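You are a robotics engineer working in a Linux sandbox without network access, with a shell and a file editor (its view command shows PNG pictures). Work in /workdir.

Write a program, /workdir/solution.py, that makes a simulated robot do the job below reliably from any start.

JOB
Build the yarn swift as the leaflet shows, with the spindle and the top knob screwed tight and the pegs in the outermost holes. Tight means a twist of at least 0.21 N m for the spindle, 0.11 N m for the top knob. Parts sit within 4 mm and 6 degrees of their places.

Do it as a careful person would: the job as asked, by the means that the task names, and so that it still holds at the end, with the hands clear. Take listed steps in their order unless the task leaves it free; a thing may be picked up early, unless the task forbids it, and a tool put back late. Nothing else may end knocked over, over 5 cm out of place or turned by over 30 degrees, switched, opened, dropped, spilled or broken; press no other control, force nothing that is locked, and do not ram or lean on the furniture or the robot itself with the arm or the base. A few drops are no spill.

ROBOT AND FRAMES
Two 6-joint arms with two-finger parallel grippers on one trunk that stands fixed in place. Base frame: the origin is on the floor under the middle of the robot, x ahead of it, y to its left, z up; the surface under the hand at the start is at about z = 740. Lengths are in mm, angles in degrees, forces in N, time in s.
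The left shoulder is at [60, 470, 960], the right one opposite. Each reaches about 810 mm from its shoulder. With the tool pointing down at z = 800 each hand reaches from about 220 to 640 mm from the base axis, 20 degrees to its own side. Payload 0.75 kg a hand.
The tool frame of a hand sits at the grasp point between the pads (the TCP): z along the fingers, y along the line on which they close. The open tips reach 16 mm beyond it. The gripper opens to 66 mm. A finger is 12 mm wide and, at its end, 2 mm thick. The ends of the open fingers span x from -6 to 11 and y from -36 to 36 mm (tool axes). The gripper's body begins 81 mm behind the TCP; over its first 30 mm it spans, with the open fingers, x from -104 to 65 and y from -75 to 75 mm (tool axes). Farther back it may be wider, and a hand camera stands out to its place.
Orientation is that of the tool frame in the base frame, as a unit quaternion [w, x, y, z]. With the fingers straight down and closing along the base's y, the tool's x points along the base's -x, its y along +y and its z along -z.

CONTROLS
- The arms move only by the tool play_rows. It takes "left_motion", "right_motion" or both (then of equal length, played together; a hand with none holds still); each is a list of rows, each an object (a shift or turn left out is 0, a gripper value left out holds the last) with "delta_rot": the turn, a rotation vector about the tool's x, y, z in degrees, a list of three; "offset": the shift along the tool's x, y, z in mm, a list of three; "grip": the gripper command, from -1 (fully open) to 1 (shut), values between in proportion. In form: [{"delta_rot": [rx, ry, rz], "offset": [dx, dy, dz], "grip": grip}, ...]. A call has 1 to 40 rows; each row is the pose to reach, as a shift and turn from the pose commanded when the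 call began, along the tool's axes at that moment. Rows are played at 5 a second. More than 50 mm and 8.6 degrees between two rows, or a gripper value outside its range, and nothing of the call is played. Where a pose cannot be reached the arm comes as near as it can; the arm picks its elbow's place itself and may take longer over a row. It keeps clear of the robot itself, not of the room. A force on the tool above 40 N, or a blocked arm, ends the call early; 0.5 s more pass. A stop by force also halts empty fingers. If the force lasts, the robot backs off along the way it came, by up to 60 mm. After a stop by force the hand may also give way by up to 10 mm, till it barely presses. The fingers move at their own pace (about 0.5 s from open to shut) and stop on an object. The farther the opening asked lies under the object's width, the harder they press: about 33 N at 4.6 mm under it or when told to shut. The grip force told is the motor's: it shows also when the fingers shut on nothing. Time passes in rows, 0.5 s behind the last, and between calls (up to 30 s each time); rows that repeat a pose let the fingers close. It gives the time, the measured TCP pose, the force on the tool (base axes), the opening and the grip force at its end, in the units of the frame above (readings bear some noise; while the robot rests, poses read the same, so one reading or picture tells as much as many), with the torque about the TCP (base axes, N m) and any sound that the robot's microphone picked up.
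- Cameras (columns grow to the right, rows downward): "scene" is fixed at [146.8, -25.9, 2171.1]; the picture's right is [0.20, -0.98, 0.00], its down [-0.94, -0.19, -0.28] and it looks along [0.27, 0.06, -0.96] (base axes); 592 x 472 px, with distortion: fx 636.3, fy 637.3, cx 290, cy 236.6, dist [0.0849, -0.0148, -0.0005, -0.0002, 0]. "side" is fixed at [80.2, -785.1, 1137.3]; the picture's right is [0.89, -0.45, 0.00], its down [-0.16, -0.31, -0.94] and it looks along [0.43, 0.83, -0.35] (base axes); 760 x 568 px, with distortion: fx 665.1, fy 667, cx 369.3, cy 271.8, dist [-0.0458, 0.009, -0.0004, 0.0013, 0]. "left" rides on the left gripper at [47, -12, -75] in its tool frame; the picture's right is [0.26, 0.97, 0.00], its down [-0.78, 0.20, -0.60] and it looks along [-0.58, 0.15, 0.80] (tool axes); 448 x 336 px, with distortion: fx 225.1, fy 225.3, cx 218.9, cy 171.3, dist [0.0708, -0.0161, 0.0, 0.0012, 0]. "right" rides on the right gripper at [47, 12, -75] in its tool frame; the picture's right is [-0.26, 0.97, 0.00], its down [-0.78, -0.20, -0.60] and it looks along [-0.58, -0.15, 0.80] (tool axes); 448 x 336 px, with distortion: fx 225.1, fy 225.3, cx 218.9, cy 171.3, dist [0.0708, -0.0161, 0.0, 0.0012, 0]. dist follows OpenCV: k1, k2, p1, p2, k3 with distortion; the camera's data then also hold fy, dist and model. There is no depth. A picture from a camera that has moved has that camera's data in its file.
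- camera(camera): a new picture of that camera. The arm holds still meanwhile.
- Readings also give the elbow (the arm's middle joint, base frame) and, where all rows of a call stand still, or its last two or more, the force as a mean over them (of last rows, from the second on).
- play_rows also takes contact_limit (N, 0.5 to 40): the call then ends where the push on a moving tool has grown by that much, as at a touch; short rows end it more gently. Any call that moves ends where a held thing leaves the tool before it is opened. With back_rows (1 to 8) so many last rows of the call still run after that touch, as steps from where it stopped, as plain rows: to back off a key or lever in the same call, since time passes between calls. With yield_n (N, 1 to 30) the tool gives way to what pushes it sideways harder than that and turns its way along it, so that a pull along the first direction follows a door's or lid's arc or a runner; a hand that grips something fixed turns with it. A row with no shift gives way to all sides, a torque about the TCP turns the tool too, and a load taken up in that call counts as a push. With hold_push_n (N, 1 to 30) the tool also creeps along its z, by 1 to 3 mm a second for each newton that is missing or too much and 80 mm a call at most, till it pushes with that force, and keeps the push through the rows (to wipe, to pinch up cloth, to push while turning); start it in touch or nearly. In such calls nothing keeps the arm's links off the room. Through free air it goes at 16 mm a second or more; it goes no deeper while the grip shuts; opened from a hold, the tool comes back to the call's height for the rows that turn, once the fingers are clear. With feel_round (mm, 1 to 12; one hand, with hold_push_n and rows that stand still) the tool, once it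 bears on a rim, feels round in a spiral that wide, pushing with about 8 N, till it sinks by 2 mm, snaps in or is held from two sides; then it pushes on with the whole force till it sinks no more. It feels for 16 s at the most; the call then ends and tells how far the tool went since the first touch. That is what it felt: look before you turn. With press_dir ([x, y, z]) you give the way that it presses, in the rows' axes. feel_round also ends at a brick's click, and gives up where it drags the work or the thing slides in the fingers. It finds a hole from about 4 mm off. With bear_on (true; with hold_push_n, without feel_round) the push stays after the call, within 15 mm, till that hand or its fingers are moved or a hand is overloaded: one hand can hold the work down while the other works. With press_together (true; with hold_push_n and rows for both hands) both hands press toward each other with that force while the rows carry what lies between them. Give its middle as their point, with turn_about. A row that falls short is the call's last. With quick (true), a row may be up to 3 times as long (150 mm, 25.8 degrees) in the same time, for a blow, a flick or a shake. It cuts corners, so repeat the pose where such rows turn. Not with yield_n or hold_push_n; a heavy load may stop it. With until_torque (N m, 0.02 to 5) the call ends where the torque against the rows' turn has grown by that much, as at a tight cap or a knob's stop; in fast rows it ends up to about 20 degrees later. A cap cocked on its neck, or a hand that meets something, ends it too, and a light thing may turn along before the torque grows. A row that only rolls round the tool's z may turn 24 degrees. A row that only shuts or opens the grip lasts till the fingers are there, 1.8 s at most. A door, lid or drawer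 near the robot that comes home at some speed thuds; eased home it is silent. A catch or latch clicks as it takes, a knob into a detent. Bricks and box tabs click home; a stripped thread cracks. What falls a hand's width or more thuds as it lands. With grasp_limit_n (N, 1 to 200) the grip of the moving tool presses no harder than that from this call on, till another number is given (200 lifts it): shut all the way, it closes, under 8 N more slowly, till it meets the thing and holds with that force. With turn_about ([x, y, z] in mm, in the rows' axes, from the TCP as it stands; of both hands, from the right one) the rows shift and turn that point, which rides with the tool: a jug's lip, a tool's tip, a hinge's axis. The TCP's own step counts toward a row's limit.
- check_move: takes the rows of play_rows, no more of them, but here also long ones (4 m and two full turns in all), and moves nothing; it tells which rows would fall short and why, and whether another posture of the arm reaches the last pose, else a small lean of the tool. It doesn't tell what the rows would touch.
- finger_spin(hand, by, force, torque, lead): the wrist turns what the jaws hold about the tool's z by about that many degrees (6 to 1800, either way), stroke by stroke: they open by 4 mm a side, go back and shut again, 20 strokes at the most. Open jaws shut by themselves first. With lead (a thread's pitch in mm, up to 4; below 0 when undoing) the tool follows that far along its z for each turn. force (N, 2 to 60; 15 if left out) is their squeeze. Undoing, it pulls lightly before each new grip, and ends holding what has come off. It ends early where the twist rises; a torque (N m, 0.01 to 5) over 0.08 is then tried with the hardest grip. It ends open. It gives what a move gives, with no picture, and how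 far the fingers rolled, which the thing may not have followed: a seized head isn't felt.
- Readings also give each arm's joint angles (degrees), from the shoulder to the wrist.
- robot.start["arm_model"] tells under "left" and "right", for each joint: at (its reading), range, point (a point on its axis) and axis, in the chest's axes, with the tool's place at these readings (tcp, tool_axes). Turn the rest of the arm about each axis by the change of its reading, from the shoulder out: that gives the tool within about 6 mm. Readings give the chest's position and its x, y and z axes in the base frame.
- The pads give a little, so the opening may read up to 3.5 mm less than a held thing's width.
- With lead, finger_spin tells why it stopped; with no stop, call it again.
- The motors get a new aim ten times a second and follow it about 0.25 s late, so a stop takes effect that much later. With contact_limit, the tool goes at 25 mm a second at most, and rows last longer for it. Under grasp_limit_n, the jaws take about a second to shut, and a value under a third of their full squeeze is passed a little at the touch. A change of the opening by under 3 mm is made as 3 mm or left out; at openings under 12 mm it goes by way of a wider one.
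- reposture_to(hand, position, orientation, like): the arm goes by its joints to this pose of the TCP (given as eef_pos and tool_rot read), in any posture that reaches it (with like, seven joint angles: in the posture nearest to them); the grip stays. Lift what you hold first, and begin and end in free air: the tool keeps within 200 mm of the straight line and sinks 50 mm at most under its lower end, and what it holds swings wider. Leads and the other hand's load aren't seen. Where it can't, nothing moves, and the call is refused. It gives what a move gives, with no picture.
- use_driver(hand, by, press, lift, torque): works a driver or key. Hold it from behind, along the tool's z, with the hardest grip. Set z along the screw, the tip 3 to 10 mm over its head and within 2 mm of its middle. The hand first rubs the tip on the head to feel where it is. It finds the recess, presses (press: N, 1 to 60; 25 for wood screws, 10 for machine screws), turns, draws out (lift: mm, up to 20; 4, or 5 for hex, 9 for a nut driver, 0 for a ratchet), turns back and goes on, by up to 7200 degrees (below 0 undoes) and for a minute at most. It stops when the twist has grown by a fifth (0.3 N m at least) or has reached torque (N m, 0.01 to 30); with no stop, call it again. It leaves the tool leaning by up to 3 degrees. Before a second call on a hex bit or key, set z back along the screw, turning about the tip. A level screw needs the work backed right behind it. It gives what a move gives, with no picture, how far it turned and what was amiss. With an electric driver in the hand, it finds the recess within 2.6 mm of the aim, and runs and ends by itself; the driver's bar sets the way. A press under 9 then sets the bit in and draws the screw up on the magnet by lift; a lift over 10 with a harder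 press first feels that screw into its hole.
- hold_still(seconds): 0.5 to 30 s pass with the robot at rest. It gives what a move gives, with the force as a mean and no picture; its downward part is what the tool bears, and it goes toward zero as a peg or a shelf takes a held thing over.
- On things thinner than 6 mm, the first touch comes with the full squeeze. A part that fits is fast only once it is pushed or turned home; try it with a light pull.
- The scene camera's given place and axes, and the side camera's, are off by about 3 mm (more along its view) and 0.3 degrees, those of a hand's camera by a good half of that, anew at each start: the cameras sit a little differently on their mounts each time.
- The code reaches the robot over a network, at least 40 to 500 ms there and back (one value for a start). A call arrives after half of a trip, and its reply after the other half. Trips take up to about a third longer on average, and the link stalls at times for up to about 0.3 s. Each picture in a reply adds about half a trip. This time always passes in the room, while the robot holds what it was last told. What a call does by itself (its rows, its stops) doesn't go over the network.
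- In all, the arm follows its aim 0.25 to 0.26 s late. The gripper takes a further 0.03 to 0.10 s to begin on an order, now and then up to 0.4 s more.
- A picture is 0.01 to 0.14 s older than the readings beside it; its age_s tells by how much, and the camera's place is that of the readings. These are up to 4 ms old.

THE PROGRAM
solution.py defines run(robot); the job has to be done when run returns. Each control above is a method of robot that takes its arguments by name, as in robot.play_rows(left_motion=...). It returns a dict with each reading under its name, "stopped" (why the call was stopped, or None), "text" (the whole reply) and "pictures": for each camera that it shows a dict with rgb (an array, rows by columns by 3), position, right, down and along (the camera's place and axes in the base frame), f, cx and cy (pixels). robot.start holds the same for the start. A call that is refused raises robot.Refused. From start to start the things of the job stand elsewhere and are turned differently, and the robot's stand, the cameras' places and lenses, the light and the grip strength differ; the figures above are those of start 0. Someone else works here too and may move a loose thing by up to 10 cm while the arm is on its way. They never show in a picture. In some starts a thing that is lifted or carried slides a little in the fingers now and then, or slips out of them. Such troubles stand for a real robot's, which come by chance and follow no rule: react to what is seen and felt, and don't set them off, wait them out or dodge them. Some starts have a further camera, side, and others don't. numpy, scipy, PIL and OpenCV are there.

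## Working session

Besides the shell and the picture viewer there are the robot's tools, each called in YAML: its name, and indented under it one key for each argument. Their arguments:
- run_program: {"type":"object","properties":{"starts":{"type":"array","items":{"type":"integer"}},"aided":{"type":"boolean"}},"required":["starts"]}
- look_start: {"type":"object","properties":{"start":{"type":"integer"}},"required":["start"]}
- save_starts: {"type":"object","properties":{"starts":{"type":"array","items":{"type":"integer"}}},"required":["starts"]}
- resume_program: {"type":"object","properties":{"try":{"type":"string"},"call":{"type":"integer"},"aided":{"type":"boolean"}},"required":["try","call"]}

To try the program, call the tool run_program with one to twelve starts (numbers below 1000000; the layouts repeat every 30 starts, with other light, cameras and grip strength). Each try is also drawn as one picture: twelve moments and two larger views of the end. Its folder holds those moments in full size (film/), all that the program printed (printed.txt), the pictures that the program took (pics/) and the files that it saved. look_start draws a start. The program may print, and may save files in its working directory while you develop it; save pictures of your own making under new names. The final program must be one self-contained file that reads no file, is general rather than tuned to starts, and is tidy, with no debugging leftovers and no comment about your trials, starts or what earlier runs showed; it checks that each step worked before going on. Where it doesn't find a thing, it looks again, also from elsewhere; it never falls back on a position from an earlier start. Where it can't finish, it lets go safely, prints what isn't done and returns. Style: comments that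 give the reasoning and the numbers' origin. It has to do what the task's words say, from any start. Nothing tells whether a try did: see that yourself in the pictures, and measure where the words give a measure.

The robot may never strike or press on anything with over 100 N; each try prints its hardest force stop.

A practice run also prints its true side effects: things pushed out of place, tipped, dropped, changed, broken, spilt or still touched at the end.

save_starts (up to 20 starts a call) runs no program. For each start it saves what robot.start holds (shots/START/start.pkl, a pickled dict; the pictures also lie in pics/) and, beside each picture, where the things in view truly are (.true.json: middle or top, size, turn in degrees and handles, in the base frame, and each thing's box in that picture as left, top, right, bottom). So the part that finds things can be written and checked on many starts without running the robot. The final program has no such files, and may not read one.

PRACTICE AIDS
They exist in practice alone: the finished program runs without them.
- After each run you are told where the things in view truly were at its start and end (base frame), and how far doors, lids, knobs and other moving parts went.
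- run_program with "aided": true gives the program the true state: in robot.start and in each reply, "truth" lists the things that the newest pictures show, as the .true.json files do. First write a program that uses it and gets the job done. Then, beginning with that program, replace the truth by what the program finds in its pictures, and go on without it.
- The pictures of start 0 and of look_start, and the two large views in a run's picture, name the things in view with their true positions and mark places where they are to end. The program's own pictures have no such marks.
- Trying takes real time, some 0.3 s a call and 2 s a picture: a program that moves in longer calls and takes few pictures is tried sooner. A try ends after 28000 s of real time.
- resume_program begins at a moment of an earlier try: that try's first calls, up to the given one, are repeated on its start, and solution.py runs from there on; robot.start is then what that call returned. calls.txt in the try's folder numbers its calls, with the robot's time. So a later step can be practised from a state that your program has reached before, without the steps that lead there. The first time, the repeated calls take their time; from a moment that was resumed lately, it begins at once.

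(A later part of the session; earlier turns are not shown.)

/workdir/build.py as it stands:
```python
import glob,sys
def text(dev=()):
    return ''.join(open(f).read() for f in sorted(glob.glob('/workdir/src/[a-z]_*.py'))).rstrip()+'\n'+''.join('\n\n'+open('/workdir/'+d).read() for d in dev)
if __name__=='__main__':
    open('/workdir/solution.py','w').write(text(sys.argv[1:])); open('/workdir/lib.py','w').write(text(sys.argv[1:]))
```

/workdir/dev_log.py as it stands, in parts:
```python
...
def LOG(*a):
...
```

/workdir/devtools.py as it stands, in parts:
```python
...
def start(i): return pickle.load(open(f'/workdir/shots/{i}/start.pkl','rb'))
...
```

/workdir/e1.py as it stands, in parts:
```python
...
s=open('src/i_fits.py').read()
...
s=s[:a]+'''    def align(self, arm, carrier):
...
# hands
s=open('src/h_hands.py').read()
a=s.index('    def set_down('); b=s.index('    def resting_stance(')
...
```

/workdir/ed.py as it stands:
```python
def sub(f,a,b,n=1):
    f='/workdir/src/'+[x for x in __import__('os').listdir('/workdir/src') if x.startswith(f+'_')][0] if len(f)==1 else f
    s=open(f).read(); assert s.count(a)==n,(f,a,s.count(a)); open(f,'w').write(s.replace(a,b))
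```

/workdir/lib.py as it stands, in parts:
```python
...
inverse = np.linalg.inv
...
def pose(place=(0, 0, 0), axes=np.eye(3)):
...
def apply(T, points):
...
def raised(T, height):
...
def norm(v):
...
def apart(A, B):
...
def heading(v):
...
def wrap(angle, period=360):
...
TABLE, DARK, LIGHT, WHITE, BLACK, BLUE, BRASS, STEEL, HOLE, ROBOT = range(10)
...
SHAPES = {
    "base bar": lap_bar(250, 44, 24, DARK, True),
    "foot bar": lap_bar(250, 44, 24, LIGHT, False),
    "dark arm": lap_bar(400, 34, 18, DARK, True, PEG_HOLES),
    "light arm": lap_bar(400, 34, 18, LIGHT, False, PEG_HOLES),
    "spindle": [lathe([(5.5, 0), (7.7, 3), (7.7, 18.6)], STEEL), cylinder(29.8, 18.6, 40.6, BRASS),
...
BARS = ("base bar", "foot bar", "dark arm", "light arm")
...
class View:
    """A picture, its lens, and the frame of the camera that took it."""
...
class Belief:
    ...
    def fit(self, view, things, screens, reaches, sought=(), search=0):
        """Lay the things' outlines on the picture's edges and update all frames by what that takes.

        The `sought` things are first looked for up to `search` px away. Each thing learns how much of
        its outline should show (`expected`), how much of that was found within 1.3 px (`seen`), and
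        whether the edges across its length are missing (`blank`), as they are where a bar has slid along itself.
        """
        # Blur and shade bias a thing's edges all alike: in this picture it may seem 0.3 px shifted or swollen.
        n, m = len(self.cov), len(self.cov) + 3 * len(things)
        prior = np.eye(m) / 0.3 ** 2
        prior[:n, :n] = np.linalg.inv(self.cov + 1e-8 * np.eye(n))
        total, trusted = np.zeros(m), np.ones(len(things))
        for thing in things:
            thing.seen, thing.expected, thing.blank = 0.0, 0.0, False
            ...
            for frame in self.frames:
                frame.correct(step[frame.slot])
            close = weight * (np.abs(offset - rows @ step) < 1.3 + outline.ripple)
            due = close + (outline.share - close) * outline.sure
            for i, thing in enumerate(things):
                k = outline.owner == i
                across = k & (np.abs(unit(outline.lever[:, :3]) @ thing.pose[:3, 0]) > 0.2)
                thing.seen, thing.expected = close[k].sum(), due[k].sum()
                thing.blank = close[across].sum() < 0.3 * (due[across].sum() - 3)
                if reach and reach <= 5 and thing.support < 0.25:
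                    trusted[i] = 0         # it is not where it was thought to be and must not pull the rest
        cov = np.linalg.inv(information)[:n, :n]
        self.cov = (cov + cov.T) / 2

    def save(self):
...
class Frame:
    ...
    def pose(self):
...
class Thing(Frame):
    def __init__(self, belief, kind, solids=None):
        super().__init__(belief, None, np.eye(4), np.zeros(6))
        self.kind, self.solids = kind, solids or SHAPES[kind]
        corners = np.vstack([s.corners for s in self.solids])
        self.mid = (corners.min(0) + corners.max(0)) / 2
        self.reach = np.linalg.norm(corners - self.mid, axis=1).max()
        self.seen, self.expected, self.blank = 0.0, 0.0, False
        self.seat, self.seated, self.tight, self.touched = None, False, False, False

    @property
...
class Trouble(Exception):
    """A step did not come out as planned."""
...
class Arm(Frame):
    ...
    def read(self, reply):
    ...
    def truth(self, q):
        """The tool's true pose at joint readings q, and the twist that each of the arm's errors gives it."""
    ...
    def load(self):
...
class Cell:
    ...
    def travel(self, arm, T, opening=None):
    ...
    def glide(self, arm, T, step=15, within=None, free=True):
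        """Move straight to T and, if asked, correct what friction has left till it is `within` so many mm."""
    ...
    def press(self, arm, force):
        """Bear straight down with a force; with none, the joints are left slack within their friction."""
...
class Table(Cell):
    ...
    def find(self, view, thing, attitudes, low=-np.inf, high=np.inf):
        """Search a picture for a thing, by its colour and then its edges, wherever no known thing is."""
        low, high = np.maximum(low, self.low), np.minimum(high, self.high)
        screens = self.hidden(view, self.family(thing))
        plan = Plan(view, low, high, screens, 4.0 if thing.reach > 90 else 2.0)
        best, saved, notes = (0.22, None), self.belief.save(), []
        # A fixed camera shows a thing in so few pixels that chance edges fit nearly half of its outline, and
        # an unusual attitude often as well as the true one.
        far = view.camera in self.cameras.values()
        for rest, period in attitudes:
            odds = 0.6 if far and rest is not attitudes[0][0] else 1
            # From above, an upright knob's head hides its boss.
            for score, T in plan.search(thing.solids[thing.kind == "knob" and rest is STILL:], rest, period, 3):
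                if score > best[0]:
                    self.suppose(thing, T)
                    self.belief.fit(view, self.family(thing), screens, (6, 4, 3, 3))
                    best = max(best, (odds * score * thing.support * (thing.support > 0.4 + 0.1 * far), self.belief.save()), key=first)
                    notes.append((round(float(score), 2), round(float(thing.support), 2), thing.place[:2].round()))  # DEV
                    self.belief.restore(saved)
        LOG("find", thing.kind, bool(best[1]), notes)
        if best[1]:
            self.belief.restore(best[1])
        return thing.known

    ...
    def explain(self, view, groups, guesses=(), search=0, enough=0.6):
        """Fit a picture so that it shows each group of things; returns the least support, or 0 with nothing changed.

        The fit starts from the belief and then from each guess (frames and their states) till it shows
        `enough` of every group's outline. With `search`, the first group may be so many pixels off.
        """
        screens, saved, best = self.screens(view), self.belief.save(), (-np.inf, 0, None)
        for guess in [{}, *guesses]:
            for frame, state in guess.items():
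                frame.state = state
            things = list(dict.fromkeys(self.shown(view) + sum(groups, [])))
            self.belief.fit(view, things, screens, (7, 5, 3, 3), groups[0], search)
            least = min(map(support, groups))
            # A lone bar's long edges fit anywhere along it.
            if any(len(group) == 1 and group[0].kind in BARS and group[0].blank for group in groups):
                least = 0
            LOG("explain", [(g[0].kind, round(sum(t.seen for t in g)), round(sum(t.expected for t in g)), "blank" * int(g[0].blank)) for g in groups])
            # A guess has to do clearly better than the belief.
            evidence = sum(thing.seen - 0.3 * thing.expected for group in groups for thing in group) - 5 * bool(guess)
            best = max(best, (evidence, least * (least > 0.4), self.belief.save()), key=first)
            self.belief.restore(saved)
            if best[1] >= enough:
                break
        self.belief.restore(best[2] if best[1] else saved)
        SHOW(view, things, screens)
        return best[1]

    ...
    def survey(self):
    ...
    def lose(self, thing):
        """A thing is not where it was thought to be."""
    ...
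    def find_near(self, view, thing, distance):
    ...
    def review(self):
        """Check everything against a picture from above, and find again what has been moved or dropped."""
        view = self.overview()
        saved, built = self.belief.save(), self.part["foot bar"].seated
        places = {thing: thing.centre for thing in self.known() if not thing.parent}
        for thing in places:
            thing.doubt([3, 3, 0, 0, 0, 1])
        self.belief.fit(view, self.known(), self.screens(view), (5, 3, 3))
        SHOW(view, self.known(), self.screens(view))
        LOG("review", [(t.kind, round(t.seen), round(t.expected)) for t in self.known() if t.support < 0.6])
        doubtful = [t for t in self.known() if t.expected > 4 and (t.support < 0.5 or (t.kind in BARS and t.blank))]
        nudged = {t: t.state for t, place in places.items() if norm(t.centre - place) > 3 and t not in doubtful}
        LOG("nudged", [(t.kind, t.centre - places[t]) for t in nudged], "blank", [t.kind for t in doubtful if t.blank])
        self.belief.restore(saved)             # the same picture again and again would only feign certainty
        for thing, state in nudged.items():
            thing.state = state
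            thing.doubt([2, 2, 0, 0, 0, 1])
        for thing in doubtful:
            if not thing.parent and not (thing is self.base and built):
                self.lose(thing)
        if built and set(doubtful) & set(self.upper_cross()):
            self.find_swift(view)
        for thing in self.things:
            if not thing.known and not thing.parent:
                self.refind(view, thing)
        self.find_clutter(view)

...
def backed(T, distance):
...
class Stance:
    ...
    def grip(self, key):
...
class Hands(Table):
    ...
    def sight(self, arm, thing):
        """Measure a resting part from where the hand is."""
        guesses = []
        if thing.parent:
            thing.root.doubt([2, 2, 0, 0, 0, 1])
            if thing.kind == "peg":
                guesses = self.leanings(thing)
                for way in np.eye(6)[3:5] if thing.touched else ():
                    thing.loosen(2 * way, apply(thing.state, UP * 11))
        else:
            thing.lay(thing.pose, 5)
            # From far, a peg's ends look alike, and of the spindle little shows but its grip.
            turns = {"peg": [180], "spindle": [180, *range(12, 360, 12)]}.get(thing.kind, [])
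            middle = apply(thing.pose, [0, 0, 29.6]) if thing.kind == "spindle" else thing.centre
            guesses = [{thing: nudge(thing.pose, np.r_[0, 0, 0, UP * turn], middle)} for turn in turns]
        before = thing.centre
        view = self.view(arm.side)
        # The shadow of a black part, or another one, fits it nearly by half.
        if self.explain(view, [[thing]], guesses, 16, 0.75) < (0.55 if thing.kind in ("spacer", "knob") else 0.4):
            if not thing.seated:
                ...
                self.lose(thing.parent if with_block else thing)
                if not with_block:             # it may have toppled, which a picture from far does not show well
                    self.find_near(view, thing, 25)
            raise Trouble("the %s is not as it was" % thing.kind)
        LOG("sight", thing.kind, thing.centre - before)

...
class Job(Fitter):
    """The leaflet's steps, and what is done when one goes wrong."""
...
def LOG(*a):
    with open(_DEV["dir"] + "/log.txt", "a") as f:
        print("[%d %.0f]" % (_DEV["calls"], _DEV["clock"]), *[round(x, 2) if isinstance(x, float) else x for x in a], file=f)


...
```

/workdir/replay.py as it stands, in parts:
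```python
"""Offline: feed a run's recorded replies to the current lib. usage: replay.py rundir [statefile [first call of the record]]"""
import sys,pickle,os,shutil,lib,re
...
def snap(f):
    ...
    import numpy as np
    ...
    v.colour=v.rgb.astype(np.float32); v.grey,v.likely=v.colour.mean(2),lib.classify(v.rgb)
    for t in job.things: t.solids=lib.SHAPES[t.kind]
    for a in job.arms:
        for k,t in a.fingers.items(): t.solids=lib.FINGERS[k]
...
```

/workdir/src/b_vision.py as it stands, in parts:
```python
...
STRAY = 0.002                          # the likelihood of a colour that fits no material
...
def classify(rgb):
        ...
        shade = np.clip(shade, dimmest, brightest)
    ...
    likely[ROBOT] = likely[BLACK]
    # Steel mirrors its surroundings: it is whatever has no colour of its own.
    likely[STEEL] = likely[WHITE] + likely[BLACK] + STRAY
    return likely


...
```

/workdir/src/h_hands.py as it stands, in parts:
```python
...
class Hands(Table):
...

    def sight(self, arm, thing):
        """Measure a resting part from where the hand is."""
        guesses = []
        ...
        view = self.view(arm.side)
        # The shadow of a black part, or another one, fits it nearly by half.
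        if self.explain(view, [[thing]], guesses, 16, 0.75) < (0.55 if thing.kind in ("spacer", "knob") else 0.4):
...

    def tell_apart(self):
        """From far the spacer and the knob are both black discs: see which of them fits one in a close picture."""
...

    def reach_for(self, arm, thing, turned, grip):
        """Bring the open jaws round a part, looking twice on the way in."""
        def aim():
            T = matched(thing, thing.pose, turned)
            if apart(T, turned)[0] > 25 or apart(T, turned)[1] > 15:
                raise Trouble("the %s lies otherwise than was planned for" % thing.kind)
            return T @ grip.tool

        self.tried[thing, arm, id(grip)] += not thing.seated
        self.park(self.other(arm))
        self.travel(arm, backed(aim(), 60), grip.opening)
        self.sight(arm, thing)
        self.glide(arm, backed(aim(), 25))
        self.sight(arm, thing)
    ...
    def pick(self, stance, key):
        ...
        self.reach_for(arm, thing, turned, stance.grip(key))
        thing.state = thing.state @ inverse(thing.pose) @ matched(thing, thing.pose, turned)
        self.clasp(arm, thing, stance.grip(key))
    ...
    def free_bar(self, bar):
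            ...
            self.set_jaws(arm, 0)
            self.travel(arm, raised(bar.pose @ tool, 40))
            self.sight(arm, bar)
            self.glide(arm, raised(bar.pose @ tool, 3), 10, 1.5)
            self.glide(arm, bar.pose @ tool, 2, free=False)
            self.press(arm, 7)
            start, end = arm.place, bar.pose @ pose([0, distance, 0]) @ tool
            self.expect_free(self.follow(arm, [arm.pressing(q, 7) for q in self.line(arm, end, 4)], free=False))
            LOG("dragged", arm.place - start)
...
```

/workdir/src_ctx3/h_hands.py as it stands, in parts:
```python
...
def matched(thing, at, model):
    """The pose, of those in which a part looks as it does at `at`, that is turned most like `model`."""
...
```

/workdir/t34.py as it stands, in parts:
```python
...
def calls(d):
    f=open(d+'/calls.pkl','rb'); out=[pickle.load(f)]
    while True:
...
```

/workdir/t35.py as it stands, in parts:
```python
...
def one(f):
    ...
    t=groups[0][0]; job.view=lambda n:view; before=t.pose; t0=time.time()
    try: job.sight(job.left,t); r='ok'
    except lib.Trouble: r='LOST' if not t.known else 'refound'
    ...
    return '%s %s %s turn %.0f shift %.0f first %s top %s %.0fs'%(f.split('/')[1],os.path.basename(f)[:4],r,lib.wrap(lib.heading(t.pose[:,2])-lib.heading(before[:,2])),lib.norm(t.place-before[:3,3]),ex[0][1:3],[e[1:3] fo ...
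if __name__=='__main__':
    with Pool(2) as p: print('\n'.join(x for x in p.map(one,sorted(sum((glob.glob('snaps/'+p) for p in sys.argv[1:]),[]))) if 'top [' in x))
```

View /workdir/v/a.png

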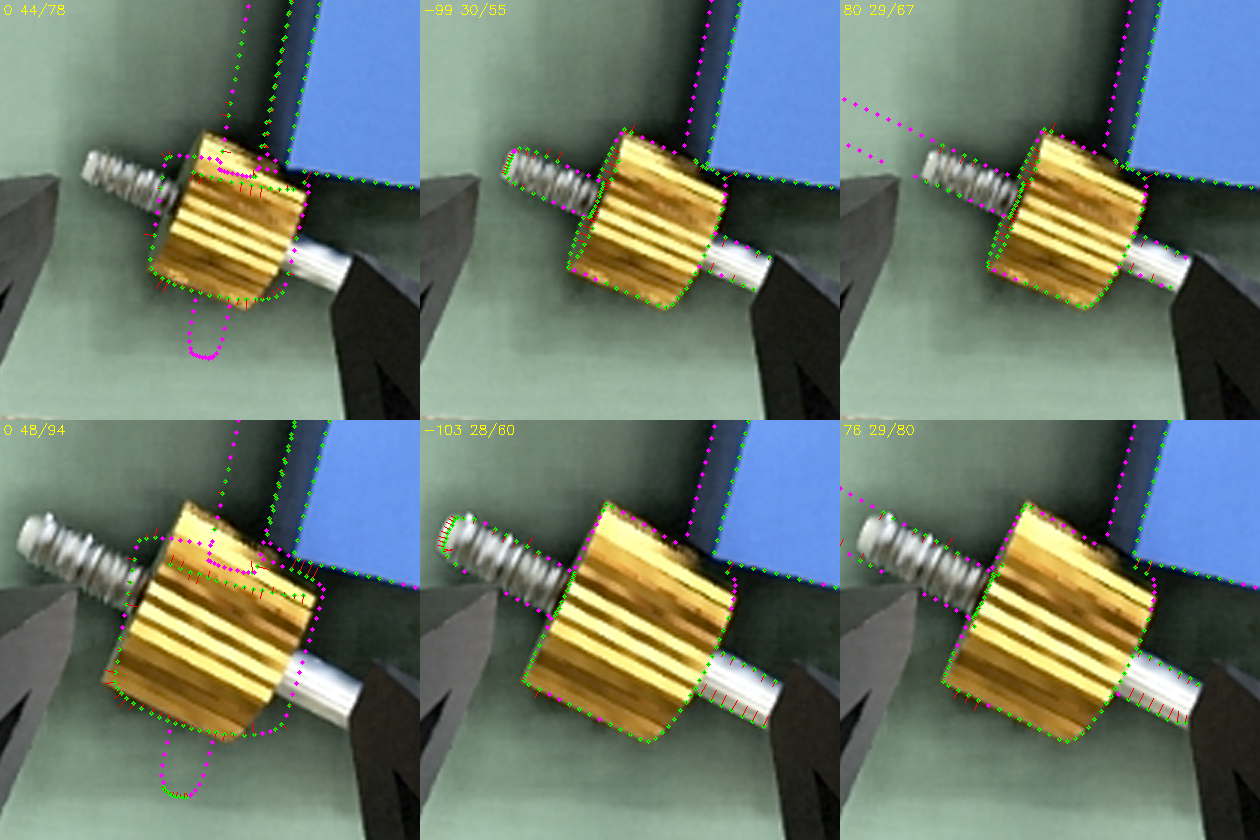

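```bash
cd /workdir && cat devtools.py | head -60; sed -n '/^class Plan/,$p' src/b_vision.py; ls shots | tr '\n' ' '; ls runs | tr '\n' ' '
```

```text
from lib import *
import pickle,json,glob
from mont import mont
np.set_printoptions(precision=2,suppress=True,linewidth=200)
def start(i): return pickle.load(open(f'/workdir/shots/{i}/start.pkl','rb'))
NAME={'swift base bar':'base bar','swift foot bar':'foot bar','thick washer':'washer','top knob':'knob','yarn peg':'peg'}
def truth(i):
    T={}
    for f in glob.glob(f'/workdir/shots/{i}/pics/*.true.json'):
        for t in json.load(open(f))['things']: T[(t['name'],tuple(t['centre']))]=t
    W=[]
    for t in T.values():
        k=NAME.get(t['name'],t['name'])
        if k=='swift arm': k='dark arm' if t['centre'][1]<50 else 'light arm'
        if k not in SHAPES: continue
        R=rot([0,0,t['yaw']])
        if k=='spindle' and t['tilt']>45: R=R@rot([0,t['tilt'],0])
        c=np.array(t['centre'])-R[:,2]*t['size'][2]/2
        W.append((k,pose(c,R)))
    return W
def drawfit(view,things,screens,scale=1.5,gamma=.7):
    im=((view.rgb[...,::-1]/255.)**gamma*255).astype(np.uint8); im=cv2.resize(im,None,fx=scale,fy=scale,interpolation=cv2.INTER_CUBIC)
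    if things:
        o=Outline(view,things,screens)
        if len(o.owner):
            e,w=o.measure(view,3)
            for p,r,w in zip(o.pixels,e,w):
                cv2.circle(im,tuple(np.round(((p+.5)*scale-.5)*16).astype(int)),12,(0,255,0) if abs(r)<1.3 and w>.3 else (0,0,255) if w>.3 else (255,0,255),-1,cv2.LINE_AA,4)
    return im

def loadpic(base):
    d=json.load(open(base+'.json')); d['rgb']=cv2.imread(base+'.png')[...,::-1].copy(); return d
def wire(im,view,items,scale,col=(0,255,255)):
    for s,T in items:
        C=apply(T,s.corners)
        for e in s.edges:
            P=np.linspace(C[e[0]],C[e[1]],8)
            if (apply(inverse(view.camera.pose),P)[:,2]>20).all(): cv2.polylines(im,[np.round(view.project(P)*scale).astype(np.int32)],False,col,1)
    return im
class Plan:
    """A picture redrawn as a plan of a part of the table, to search it for shapes."""

    def __init__(self, view, low, high, screens, cell):
        self.view, self.cell = view, cell
        xs, ys = (np.arange(a, b, cell) for a, b in zip(low, high))
        self.cells = np.stack(np.meshgrid(xs, ys, indexing="ij"), -1)
        self.open = 1 - cv2.dilate(view.mask(screens), np.ones((3, 3))).astype(np.float32)

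    def layer(self, image, height):
        """The image as it falls on a level plane, and which of its cells are in view."""
        points = np.dstack([self.cells, np.full(self.cells.shape[:2], TABLE_Z + height)])
        pixels = self.view.project(points)
        seen = (sample(self.open, pixels) * self.view.shows(pixels)).astype(np.float32)
        return sample(image, pixels) * seen, seen

    def patches(self, image, least, bridge=1):
        """Outlines of the patches, of `least` mm^2 or more, where an image is over a half; gaps of `bridge` cells close."""
        mask = (self.layer(image.astype(np.float32), 0)[0] > 0.5).astype(np.uint8)
        mask = cv2.morphologyEx(mask, cv2.MORPH_CLOSE, np.ones((bridge, bridge)))
        mask = cv2.morphologyEx(mask, cv2.MORPH_OPEN, np.ones((bridge + 2, bridge + 2)))
        return [self.cells[line[:, 0, 1], line[:, 0, 0]].astype(np.float32)
                for line in cv2.findContours(mask, cv2.RETR_EXTERNAL, cv2.CHAIN_APPROX_SIMPLE)[0]
                if cv2.contourArea(line) * self.cell ** 2 >= least]

    def search(self, solids, rest, period, count):
        """The best poses, with scores up to 1, for solids that lie on the table in the attitude `rest`."""
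        solids = [s for s in solids if s.traced and s.material != HOLE]
        corners = [apply(rest, s.corners) for s in solids]
        extent = max(np.linalg.norm(c[:, :2], axis=1).max() for c in corners)
        half = int((extent + 16) / self.cell) + 2
        height = 0.75 * max(c[:, 2].max() for c in corners)
        materials = {s.material for s in solids}
        layers = {m: self.layer(self.view.chance([m], RIVALS.get(m, [TABLE])), height)[0] for m in materials}
        table, seen = self.layer(self.view.chance([TABLE], [BLACK]), height)
        best, best_yaw = np.zeros(seen.shape), np.zeros(seen.shape)
        discs = [cv2.getStructuringElement(cv2.MORPH_ELLIPSE, (2 * round(r / self.cell) + 1,) * 2) for r in (5, 14)]

        def means(kernel, *images):
            # Hidden cells count as a weak vote against, so that a half hidden part still scores.
            sums = [cv2.filter2D(image, -1, kernel, borderType=cv2.BORDER_CONSTANT) for image in (seen, *images)]
            return [total / (0.8 * sums[0] + 0.2 * kernel.sum()) for total in sums[1:]]

        # The step in yaw moves the shape's ends by 10 mm.
        for yaw in np.linspace(0, period, int(math.radians(period) * extent / 10) + 1, endpoint=False):
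            masks = {m: np.zeros((2 * half + 1,) * 2, np.float32) for m in materials}
            for solid, points in zip(solids, corners):
                cells = apply(spin(yaw), points)[:, 1::-1] / self.cell + half
                cv2.fillConvexPoly(masks[solid.material], cv2.convexHull(np.round(cells * 16).astype(np.int32)), 1, 8, 4)
            near, far = (cv2.dilate(sum(masks.values()), disc) > 0 for disc in discs)
            around, *spilt = means((far & ~near).astype(np.float32), table, *layers.values())
            contrasts = [np.maximum(means(masks[m], layers[m])[0] - outside, 0) for m, outside in zip(layers, spilt)]
            score = np.prod(contrasts, 0) ** (1 / len(contrasts)) * np.clip(around / 0.4, 0, 1)
            best_yaw[score > best] = yaw
            best = np.maximum(best, score)
        found = []
        for _ in range(count):
            i, j = np.unravel_index(best.argmax(), best.shape)
            found.append((best[i, j], pose([*self.cells[i, j], TABLE_Z]) @ spin(best_yaw[i, j]) @ rest))
            best[np.linalg.norm(self.cells - self.cells[i, j], axis=2) < max(22, extent / 2)] = 0
        return found


0 1 10 11 12 13 14 15 16 17 18 19 2 20 21 22 23 24 25 26 27 28 29 3 4 5 6 7 8 9 003_start0 004_start0 005_start0 005_start12 006_start0 007_start0 007_start10 007_start14 007_start27 008_start6 009_start6 010_start6 011_start6 012_start6 013_start6 014_start6 015_start6 016_start6 017_start6 018_start6 019_start6 020_start6 021_start6 022_start6 023_start6 024_start6 025_start6 026_start14 026_start6 027_start14 027_start6 028_start14 028_start6 029_start6 030_start6 031_start0 031_start13 031_start14 031_start19 031_start3 031_start7 032_start0 032_start13 032_start14 032_start19 032_start5 032_start9 033_start30 033_start32 033_start39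 033_start40 033_start41 033_start43 033_start52 033_start56 
```

```bash
cd /workdir && cat > t37.py <<'EOF'
"""The survey's finds against the truth: on the runs' overviews and on the saved starts."""
from devtools import *
import lib,replay,sys,re
from multiprocessing import Pool
lib.SHOW=lambda *a:None; lib.LOG=lambda *a:None
class R:
    Refused=RuntimeError
    def __init__(s,st): s.start=st
def one(src):
    if src.isdigit(): st=start(int(src)); pic=st['pictures']['scene']; i=int(src); last=st
    else:
        f=open(src+'/calls.pkl','rb'); st=pickle.load(f); i=int(src.split('start')[1])%30; last=st
        while True:
            n,k,r=pickle.load(f)
            if n=='camera': pic=r['pictures']['scene']; break
            last=r
    c=Job(R(st))
    for a in c.arms: a.read(last)
    c.overview=lambda: View(pic,c.cameras['scene']); c.calibrate=lambda a:None
    c.survey(); out=[]; T=truth(i)
    for t in c.things:
        if t.kind=='peg': continue
        kinds=('spacer','knob') if t.kind in ('spacer','knob') else (t.kind,)
        cand=[x for k,x in T if k in kinds]
        if not cand: continue
        if not t.known: out.append(t.kind+' missing'); continue
        x=min(cand,key=lambda x:norm(apply(x,t.mid)-t.centre)); d=norm((apply(x,t.mid)-t.centre)[:2])
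        a=wrap(heading(x[:,2])-heading(t.pose[:,2])) if t.kind=='spindle' else 0
        if d>14 or abs(a)>10: out.append('%s off %.0f %.0f'%(t.kind,d,a))
    return src.replace('runs/','')+': '+', '.join(out) if out else ''
if __name__=='__main__':
    src=sorted(glob.glob('runs/03[1-9]_start*')+glob.glob('runs/0[4-9]*_start*'))
    src=[s for s in src if open(s+'/log.txt').read(4) in ('[3 9','[3 8','[2 5','[3 1','[2 6','[3 7','[2 7','[4 1','[2 8')]+([str(i) for i in range(30)] if len(sys.argv)>1 else [])
    with Pool(2) as p: print(len(src),' | '.join(x for x in p.map(one,src,1) if x))
EOF
export OMP_NUM_THREADS=1 OPENBLAS_NUM_THREADS=1; time python3 t37.py all
```

```text
49 033_start52: spindle off 43 -99 | 0: light arm missing | 1: knob off 744 0 | 2: spindle off 609 -162, washer missing, knob off 104 0 | 3: spindle block missing, knob off 493 0 | 5: foot bar off 1189 0 | 6: knob off 178 0 | 7: spindle block missing, spindle missing, washer missing, knob missing | 8: base bar off 96 0, spindle off 1078 83 | 9: spindle block missing | 10: light arm off 111 0, spindle off 875 17, washer missing, spacer off 229 0, knob off 190 0 | 11: foot bar off 1178 0, knob off 496 0 | 12: knob off 244 0 | 13: foot bar missing, base bar off 603 0, spindle off 911 47 | 14: light arm missing, spindle off 911 49, washer missing | 15: light arm off 131 0, dark arm off 55 0, foot bar missing | 16: spacer off 795 0 | 17: spindle block missing, washer missing, knob off 801 0 | 19: knob missing | 20: knob off 223 0 | 23: base bar off 546 0, spindle off 567 6, knob off 424 0 | 25: knob off 826 0 | 27: knob off 33 0 | 28: washer missing | 29: spindle missing, knob off 107 0
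real	3m31.377s
user	6m45.297s
sys	0m2.008s
```

```bash
cd /workdir && cat > e6.py <<'EOF'
from ed import sub
sub('b','''    # Steel mirrors its surroundings: it is whatever has no colour of its own.
    likely[STEEL] = likely[WHITE] + likely[BLACK] + STRAY
''','''    # Steel mirrors its surroundings: it is whatever has no colour of its own and is lighter than a deep shadow.
    likely[STEEL] = (likely[WHITE] + likely[BLACK] + STRAY) * np.clip(colour.sum(-1) / table.sum() * 5 - 2, 0, 1)
''')
sub('f','''        for rest, period in attitudes:
            odds = 0.6 if far and rest is not attitudes[0][0] else 1
''','''        for rest, period in attitudes:
''')
sub('f','''                    best = max(best, (odds * score''','''                    misled = sum(norm(thing.centre - place) < 25 for place in thing.missed_at)
                    odds = 0.6 ** (rest is not attitudes[0][0]) * 0.5 ** misled if far else 1
                    best = max(best, (odds * score''')
sub('f','''        # an unusual attitude often as well as the true one.
''','''        # an unusual attitude often as well as the true one. What has misled once is less readily believed.
''')
sub('c','''        self.seat, self.seated, self.tight, self.touched = None, False, False, False''','''        self.seat, self.seated, self.tight, self.touched = None, False, False, False
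        self.missed_at = []                # where a close look did not show it''')
sub('h','''                if not with_block:             # it may have toppled, which a picture from far does not show well
                    self.find_near(view, thing, 25)
''','''                # It may have toppled, which a picture from far does not show well.
                if not with_block and not self.find_near(view, thing, 25):
                    thing.missed_at.append(before)
''')
sub('h','''        before = thing.centre
        view = self.view(arm.side)
''','''        view, before = self.view(arm.side), thing.centre
''')
sub('replay.py','''    for t in job.things: t.solids=lib.SHAPES[t.kind]
''','''    for t in job.things: t.solids=lib.SHAPES[t.kind]; t.__dict__.setdefault('touched',False); t.__dict__.setdefault('missed_at',[])
''')
EOF
python3 e6.py && python3 build.py dev_log.py; export OMP_NUM_THREADS=1 OPENBLAS_NUM_THREADS=1; python3 t35.py '03*/*sight_spindle*.pkl' | grep -v 'turn -\?[01] shift [0-4] '; python3 t37.py; python3 t23.py '03*/*spindle*.pkl' | cut -c1-200
```

```text
032_start0 0107 refound turn -0 shift 21 first (3, 59) top [(8, 64), (6, 59)] 3s
032_start0 0144 ok turn -179 shift 59 first (48, 67) top [(70, 87), (48, 67)] 0s
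033_start52 0096 ok turn -2 shift 3 first (38, 73) top [(34, 58), (34, 58)] 2s
033_start52 0110 ok turn 93 shift 39 first (15, 59) top [(34, 75), (32, 70)] 2s
033_start52 0117 ok turn 96 shift 45 first (13, 60) top [(34, 67), (32, 66)] 2s
033_start52 0124 ok turn 93 shift 41 first (15, 58) top [(34, 74), (34, 75)] 2s
033_start52 0131 ok turn 92 shift 37 first (19, 62) top [(35, 75), (33, 69)] 2s
033_start52 0138 ok turn 93 shift 42 first (13, 58) top [(35, 75), (33, 73)] 2s
033_start52 0145 ok turn 92 shift 39 first (15, 58) top [(35, 68), (33, 65)] 2s
033_start52 0152 ok turn 93 shift 42 first (19, 59) top [(32, 71), (31, 68)] 2s
033_start52 0159 ok turn 92 shift 37 first (15, 60) top [(34, 74), (33, 74)] 2s
033_start52 0166 ok turn 91 shift 38 first (13, 60) top [(35, 79), (31, 72)] 2s
19 
check  base bar  n 48 med 0.92  low:  
check  spindle   n 82 med 0.87  low: 0.31@9:149 0.48@56:109 0.51@9:139 0.55@7:122 
clasp  spindle   n 18 med 0.73  low: 0.27@56:107 0.51@32:187 0.53@39:134 0.53@5:158 0.55@9:137 
feel   spindle   n  1 med 0.70  low:  
sight  spindle   n 77 med 0.78  low: 0.05@0:107 0.22@52:117 0.22@52:166 0.22@52:138 0.25@52:159 
watch  base bar  n183 med 0.91  low: 0.15@32:293 14:181B 0:181B 0:248B 0:162B 14:117B 14:159B 14:151B
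watch  spindle   n183 med 0.73  low: 0.41@13:175 0.52@40:161 0.53@7:215 0.54@30:167 0.56@0:229 
failed 0:107 9:149 52:110 52:117 52:124 52:131 52:138 52:145 52:152 52:159 52:166 56:107
```

```bash
cd /workdir && cat > e7.py <<'EOF'
from ed import sub
s=open('src/h_hands.py').read()
a=s.index('        # The shadow of a black part, or another one'); b=s.index('    def tell_apart(')
s=s[:a]+'''        if self.explain(view, [[thing]], guesses, 16, 0.75) >= least:
            LOG("sight", thing.kind, thing.centre - before)
            return
        if thing.parent is self.part["peg block"] and thing.parent.support < 0.5:
            self.lose(thing.parent)
        elif not thing.seated:
            self.lose(thing)
            if self.find_near(view, thing, 25):        # it may have rolled or toppled
                return
            thing.missed_at.append(before)
        raise Trouble("the %s is not as it was" % thing.kind)

'''+s[b:]
open('src/h_hands.py','w').write(s)
sub('h','''    def sight(self, arm, thing):
        """Measure a resting part from where the hand is."""''','''    def sight(self, arm, thing, least=0.4):
        """Measure a resting part from where the hand is; at `least` that share of its outline has to show."""''')
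sub('h','''        self.travel(arm, backed(aim(), 60), grip.opening)
        self.sight(arm, thing)
''','''        self.travel(arm, backed(aim(), 60), grip.opening)
        self.sight(arm, thing, 0.55)           # what was mistaken from far may still fit by half
''')
sub('f','''                    best = max(best, (odds * score * thing.support * (thing.support > 0.4 + 0.1 * far), self.belief.save()), key=first)
''','''                    if thing.support > 0.4 + 0.1 * far and not thing.blank:
                        best = max(best, (odds * score * thing.support, self.belief.save()), key=first)
''')
sub('c','''                thing.blank = close[across].sum() < 0.3 * (due[across].sum() - 3)''','''                thing.blank = thing.kind in BARS and close[across].sum() < 0.3 * (due[across].sum() - 3)''')
sub('c','''whether the edges across its length are missing (`blank`), as they are where a bar has slid along itself.''','''whether it is a bar whose crosswise edges are missing (`blank`), as they are where it has slid along itself.''')
sub('f','''if any(len(group) == 1 and group[0].kind in BARS and group[0].blank for group in groups):''','''if any(len(group) == 1 and group[0].blank for group in groups):''')
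sub('f','''(t.support < 0.5 or (t.kind in BARS and t.blank))]''','''(t.support < 0.5 or t.blank)]''')
sub('h','''            self.travel(arm, raised(bar.pose @ tool, 40))
            self.sight(arm, bar)
            self.glide(arm, raised(bar.pose @ tool, 3), 10, 1.5)
            self.glide(arm, bar.pose @ tool, 2, free=False)
            self.press(arm, 7)
            start, end = arm.place, bar.pose @ pose([0, distance, 0]) @ tool
''','''            planned = bar.pose
            self.travel(arm, raised(planned @ tool, 40))
            self.sight(arm, bar)
            at = self.as_planned(bar, planned)
            self.glide(arm, raised(at @ tool, 3), 10, 1.5)
            self.glide(arm, at @ tool, 2, free=False)
            self.press(arm, 7)
            start, end = arm.place, at @ pose([0, distance, 0]) @ tool
''')
sub('h','''    def reach_for(self, arm, thing, turned, grip):
        """Bring the open jaws round a part, looking twice on the way in."""
        def aim():
            T = matched(thing, thing.pose, turned)
            if apart(T, turned)[0] > 25 or apart(T, turned)[1] > 15:
                raise Trouble("the %s lies otherwise than was planned for" % thing.kind)
            return T @ grip.tool
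''','''    def as_planned(self, thing, planned):
        """A part's pose as it is now known, turned like the one that a move was planned for."""
        at = matched(thing, thing.pose, planned)
        if apart(at, planned)[0] > 25 or apart(at, planned)[1] > 15:
            raise Trouble("the %s lies otherwise than was planned for" % thing.kind)
        return at

    def reach_for(self, arm, thing, turned, grip):
        """Bring the open jaws round a part, looking twice on the way in."""
        def aim():
            return self.as_planned(thing, turned) @ grip.tool
''')
sub('h','''inverse(thing.pose) @ matched(thing, thing.pose, turned)''','''inverse(thing.pose) @ self.as_planned(thing, turned)''')
sub('t35.py','job.sight(job.left,t)','job.sight(job.left,t,0.55)')
EOF
python3 e7.py && python3 build.py dev_log.py; export OMP_NUM_THREADS=1 OPENBLAS_NUM_THREADS=1; python3 t35.py '03*/*sight_spindle*.pkl' | grep -v 'turn -\?[01] shift [0-4] first (\([5-9]\|4[6-9]\)' | head -12;  python3 t22.py 60 3 3 033_56:107 033_56:109 033_32:187 033_39:134 032_9:149 033_40:161
```

```text
032_start0 0107 ok turn -0 shift 21 first (3, 59) top [(8, 64), (6, 59)] 3s
032_start0 0144 ok turn -179 shift 59 first (48, 67) top [(70, 87), (48, 67)] 0s
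032_start9 0124 ok turn 1 shift 3 first (41, 71) top [(41, 71), (33, 54)] 6s
033_start52 0096 ok turn -100 shift 42 first (38, 73) top [(34, 58), (34, 58)] 3s
033_start52 0098 ok turn -101 shift 47 first (47, 94) top [(47, 94), (39, 69)] 3s
033_start52 0110 LOST turn 93 shift 39 first (15, 59) top [(34, 75), (32, 70)] 2s
033_start52 0117 LOST turn 96 shift 45 first (13, 60) top [(34, 67), (32, 66)] 2s
033_start52 0124 LOST turn 93 shift 41 first (15, 58) top [(34, 74), (34, 75)] 2s
033_start52 0131 LOST turn 92 shift 37 first (19, 62) top [(35, 75), (33, 69)] 3s
033_start52 0138 LOST turn 93 shift 42 first (13, 58) top [(35, 75), (33, 73)] 2s
033_start52 0145 LOST turn 92 shift 39 first (15, 58) top [(35, 68), (33, 65)] 3s
033_start52 0152 LOST turn 93 shift 42 first (19, 59) top [(32, 71), (31, 68)] 2s
```

View /workdir/v/a.png

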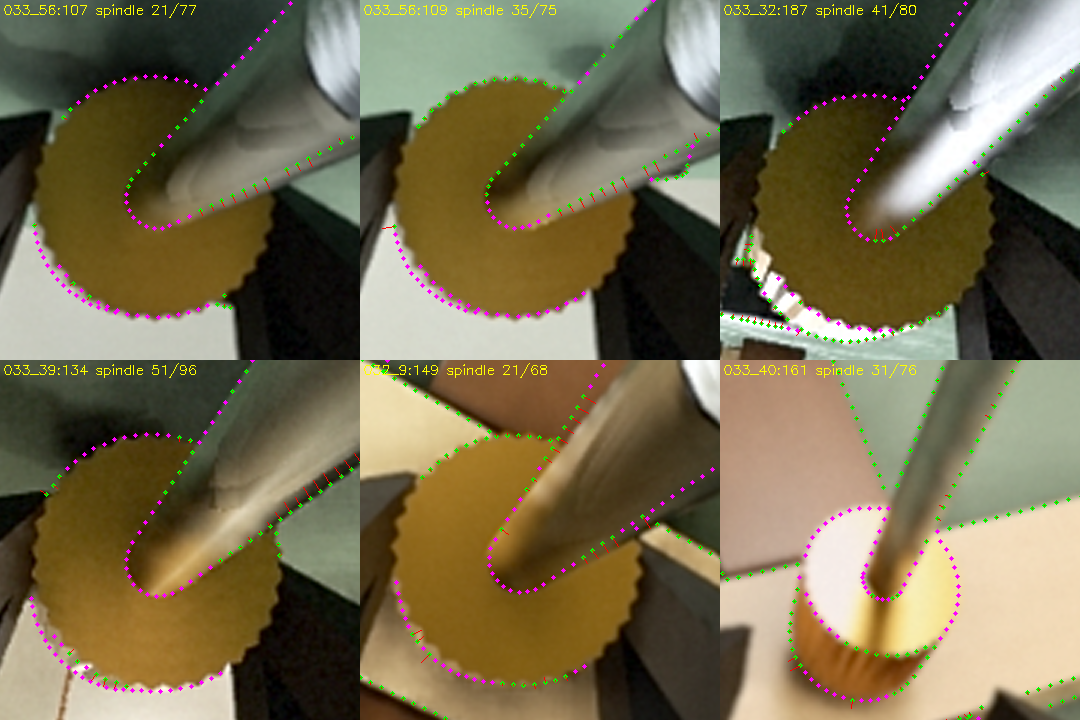

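```bash
cd /workdir && ls && wc -l src/* && cat build.py && ls runs | tail -20
```

```text
ba.pkl
ba.py
build.py
dev_log.py
dev_resume.py
devtools.py
dry.sh
e1.py
e2.py
e3.py
e4.py
e5.py
e6.py
e7.py
ed.py
fingfit.py
fitter.py
geo.py
kfit.py
kin.py
lib.py
lib0.py
mont.py
off
off_a.txt
off_b.txt
old_g_hands.py
pics
pnp.py
pnp0.pkl
replay.py
resume.sh
runs
seg.sh
shapes.py
shots
snap.py
snaps
solution.py
src
src_ctx3
src_ctx5
src_ctx6
src_ctx7
start0
sumlog.sh
t1.py
t10.py
t11.py
t12.py
t13.py
t14.py
t15.py
t16.py
t17.py
t18.py
t19.py
t2.py
t20.py
t21.py
t22.py
t23.py
t24.py
t25.py
t26.py
t27.py
t28.py
t29.py
t3.py
t30.py
t31.py
t32.py
t33.py
t34.py
t35.py
t36.py
t37.py
t4.py
t5.py
t6.py
t7.py
t8.py
t9.py
tr.py
tw.py
v
x1.py
x2.py
x3.py
x4.py
x5.py
x6.py
x7.py
x8.py
x9.py
xlib.py
   208 src/a_geometry.py
   307 src/b_vision.py
   159 src/c_world.py
   187 src/d_arm.py
   168 src/e_cell.py
   299 src/f_survey.py
   193 src/g_grips.py
   304 src/h_hands.py
   297 src/i_fits.py
   240 src/j_job.py
  2362 total
import glob,sys
def text(dev=()):
    return ''.join(open(f).read() for f in sorted(glob.glob('/workdir/src/[a-z]_*.py'))).rstrip()+'\n'+''.join('\n\n'+open('/workdir/'+d).read() for d in dev)
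if __name__=='__main__':
    open('/workdir/solution.py','w').write(text(sys.argv[1:])); open('/workdir/lib.py','w').write(text(sys.argv[1:]))
031_start0
031_start13
031_start14
031_start19
031_start3
031_start7
032_start0
032_start13
032_start14
032_start19
032_start5
032_start9
033_start30
033_start32
033_start39
033_start40
033_start41
033_start43
033_start52
033_start56
```

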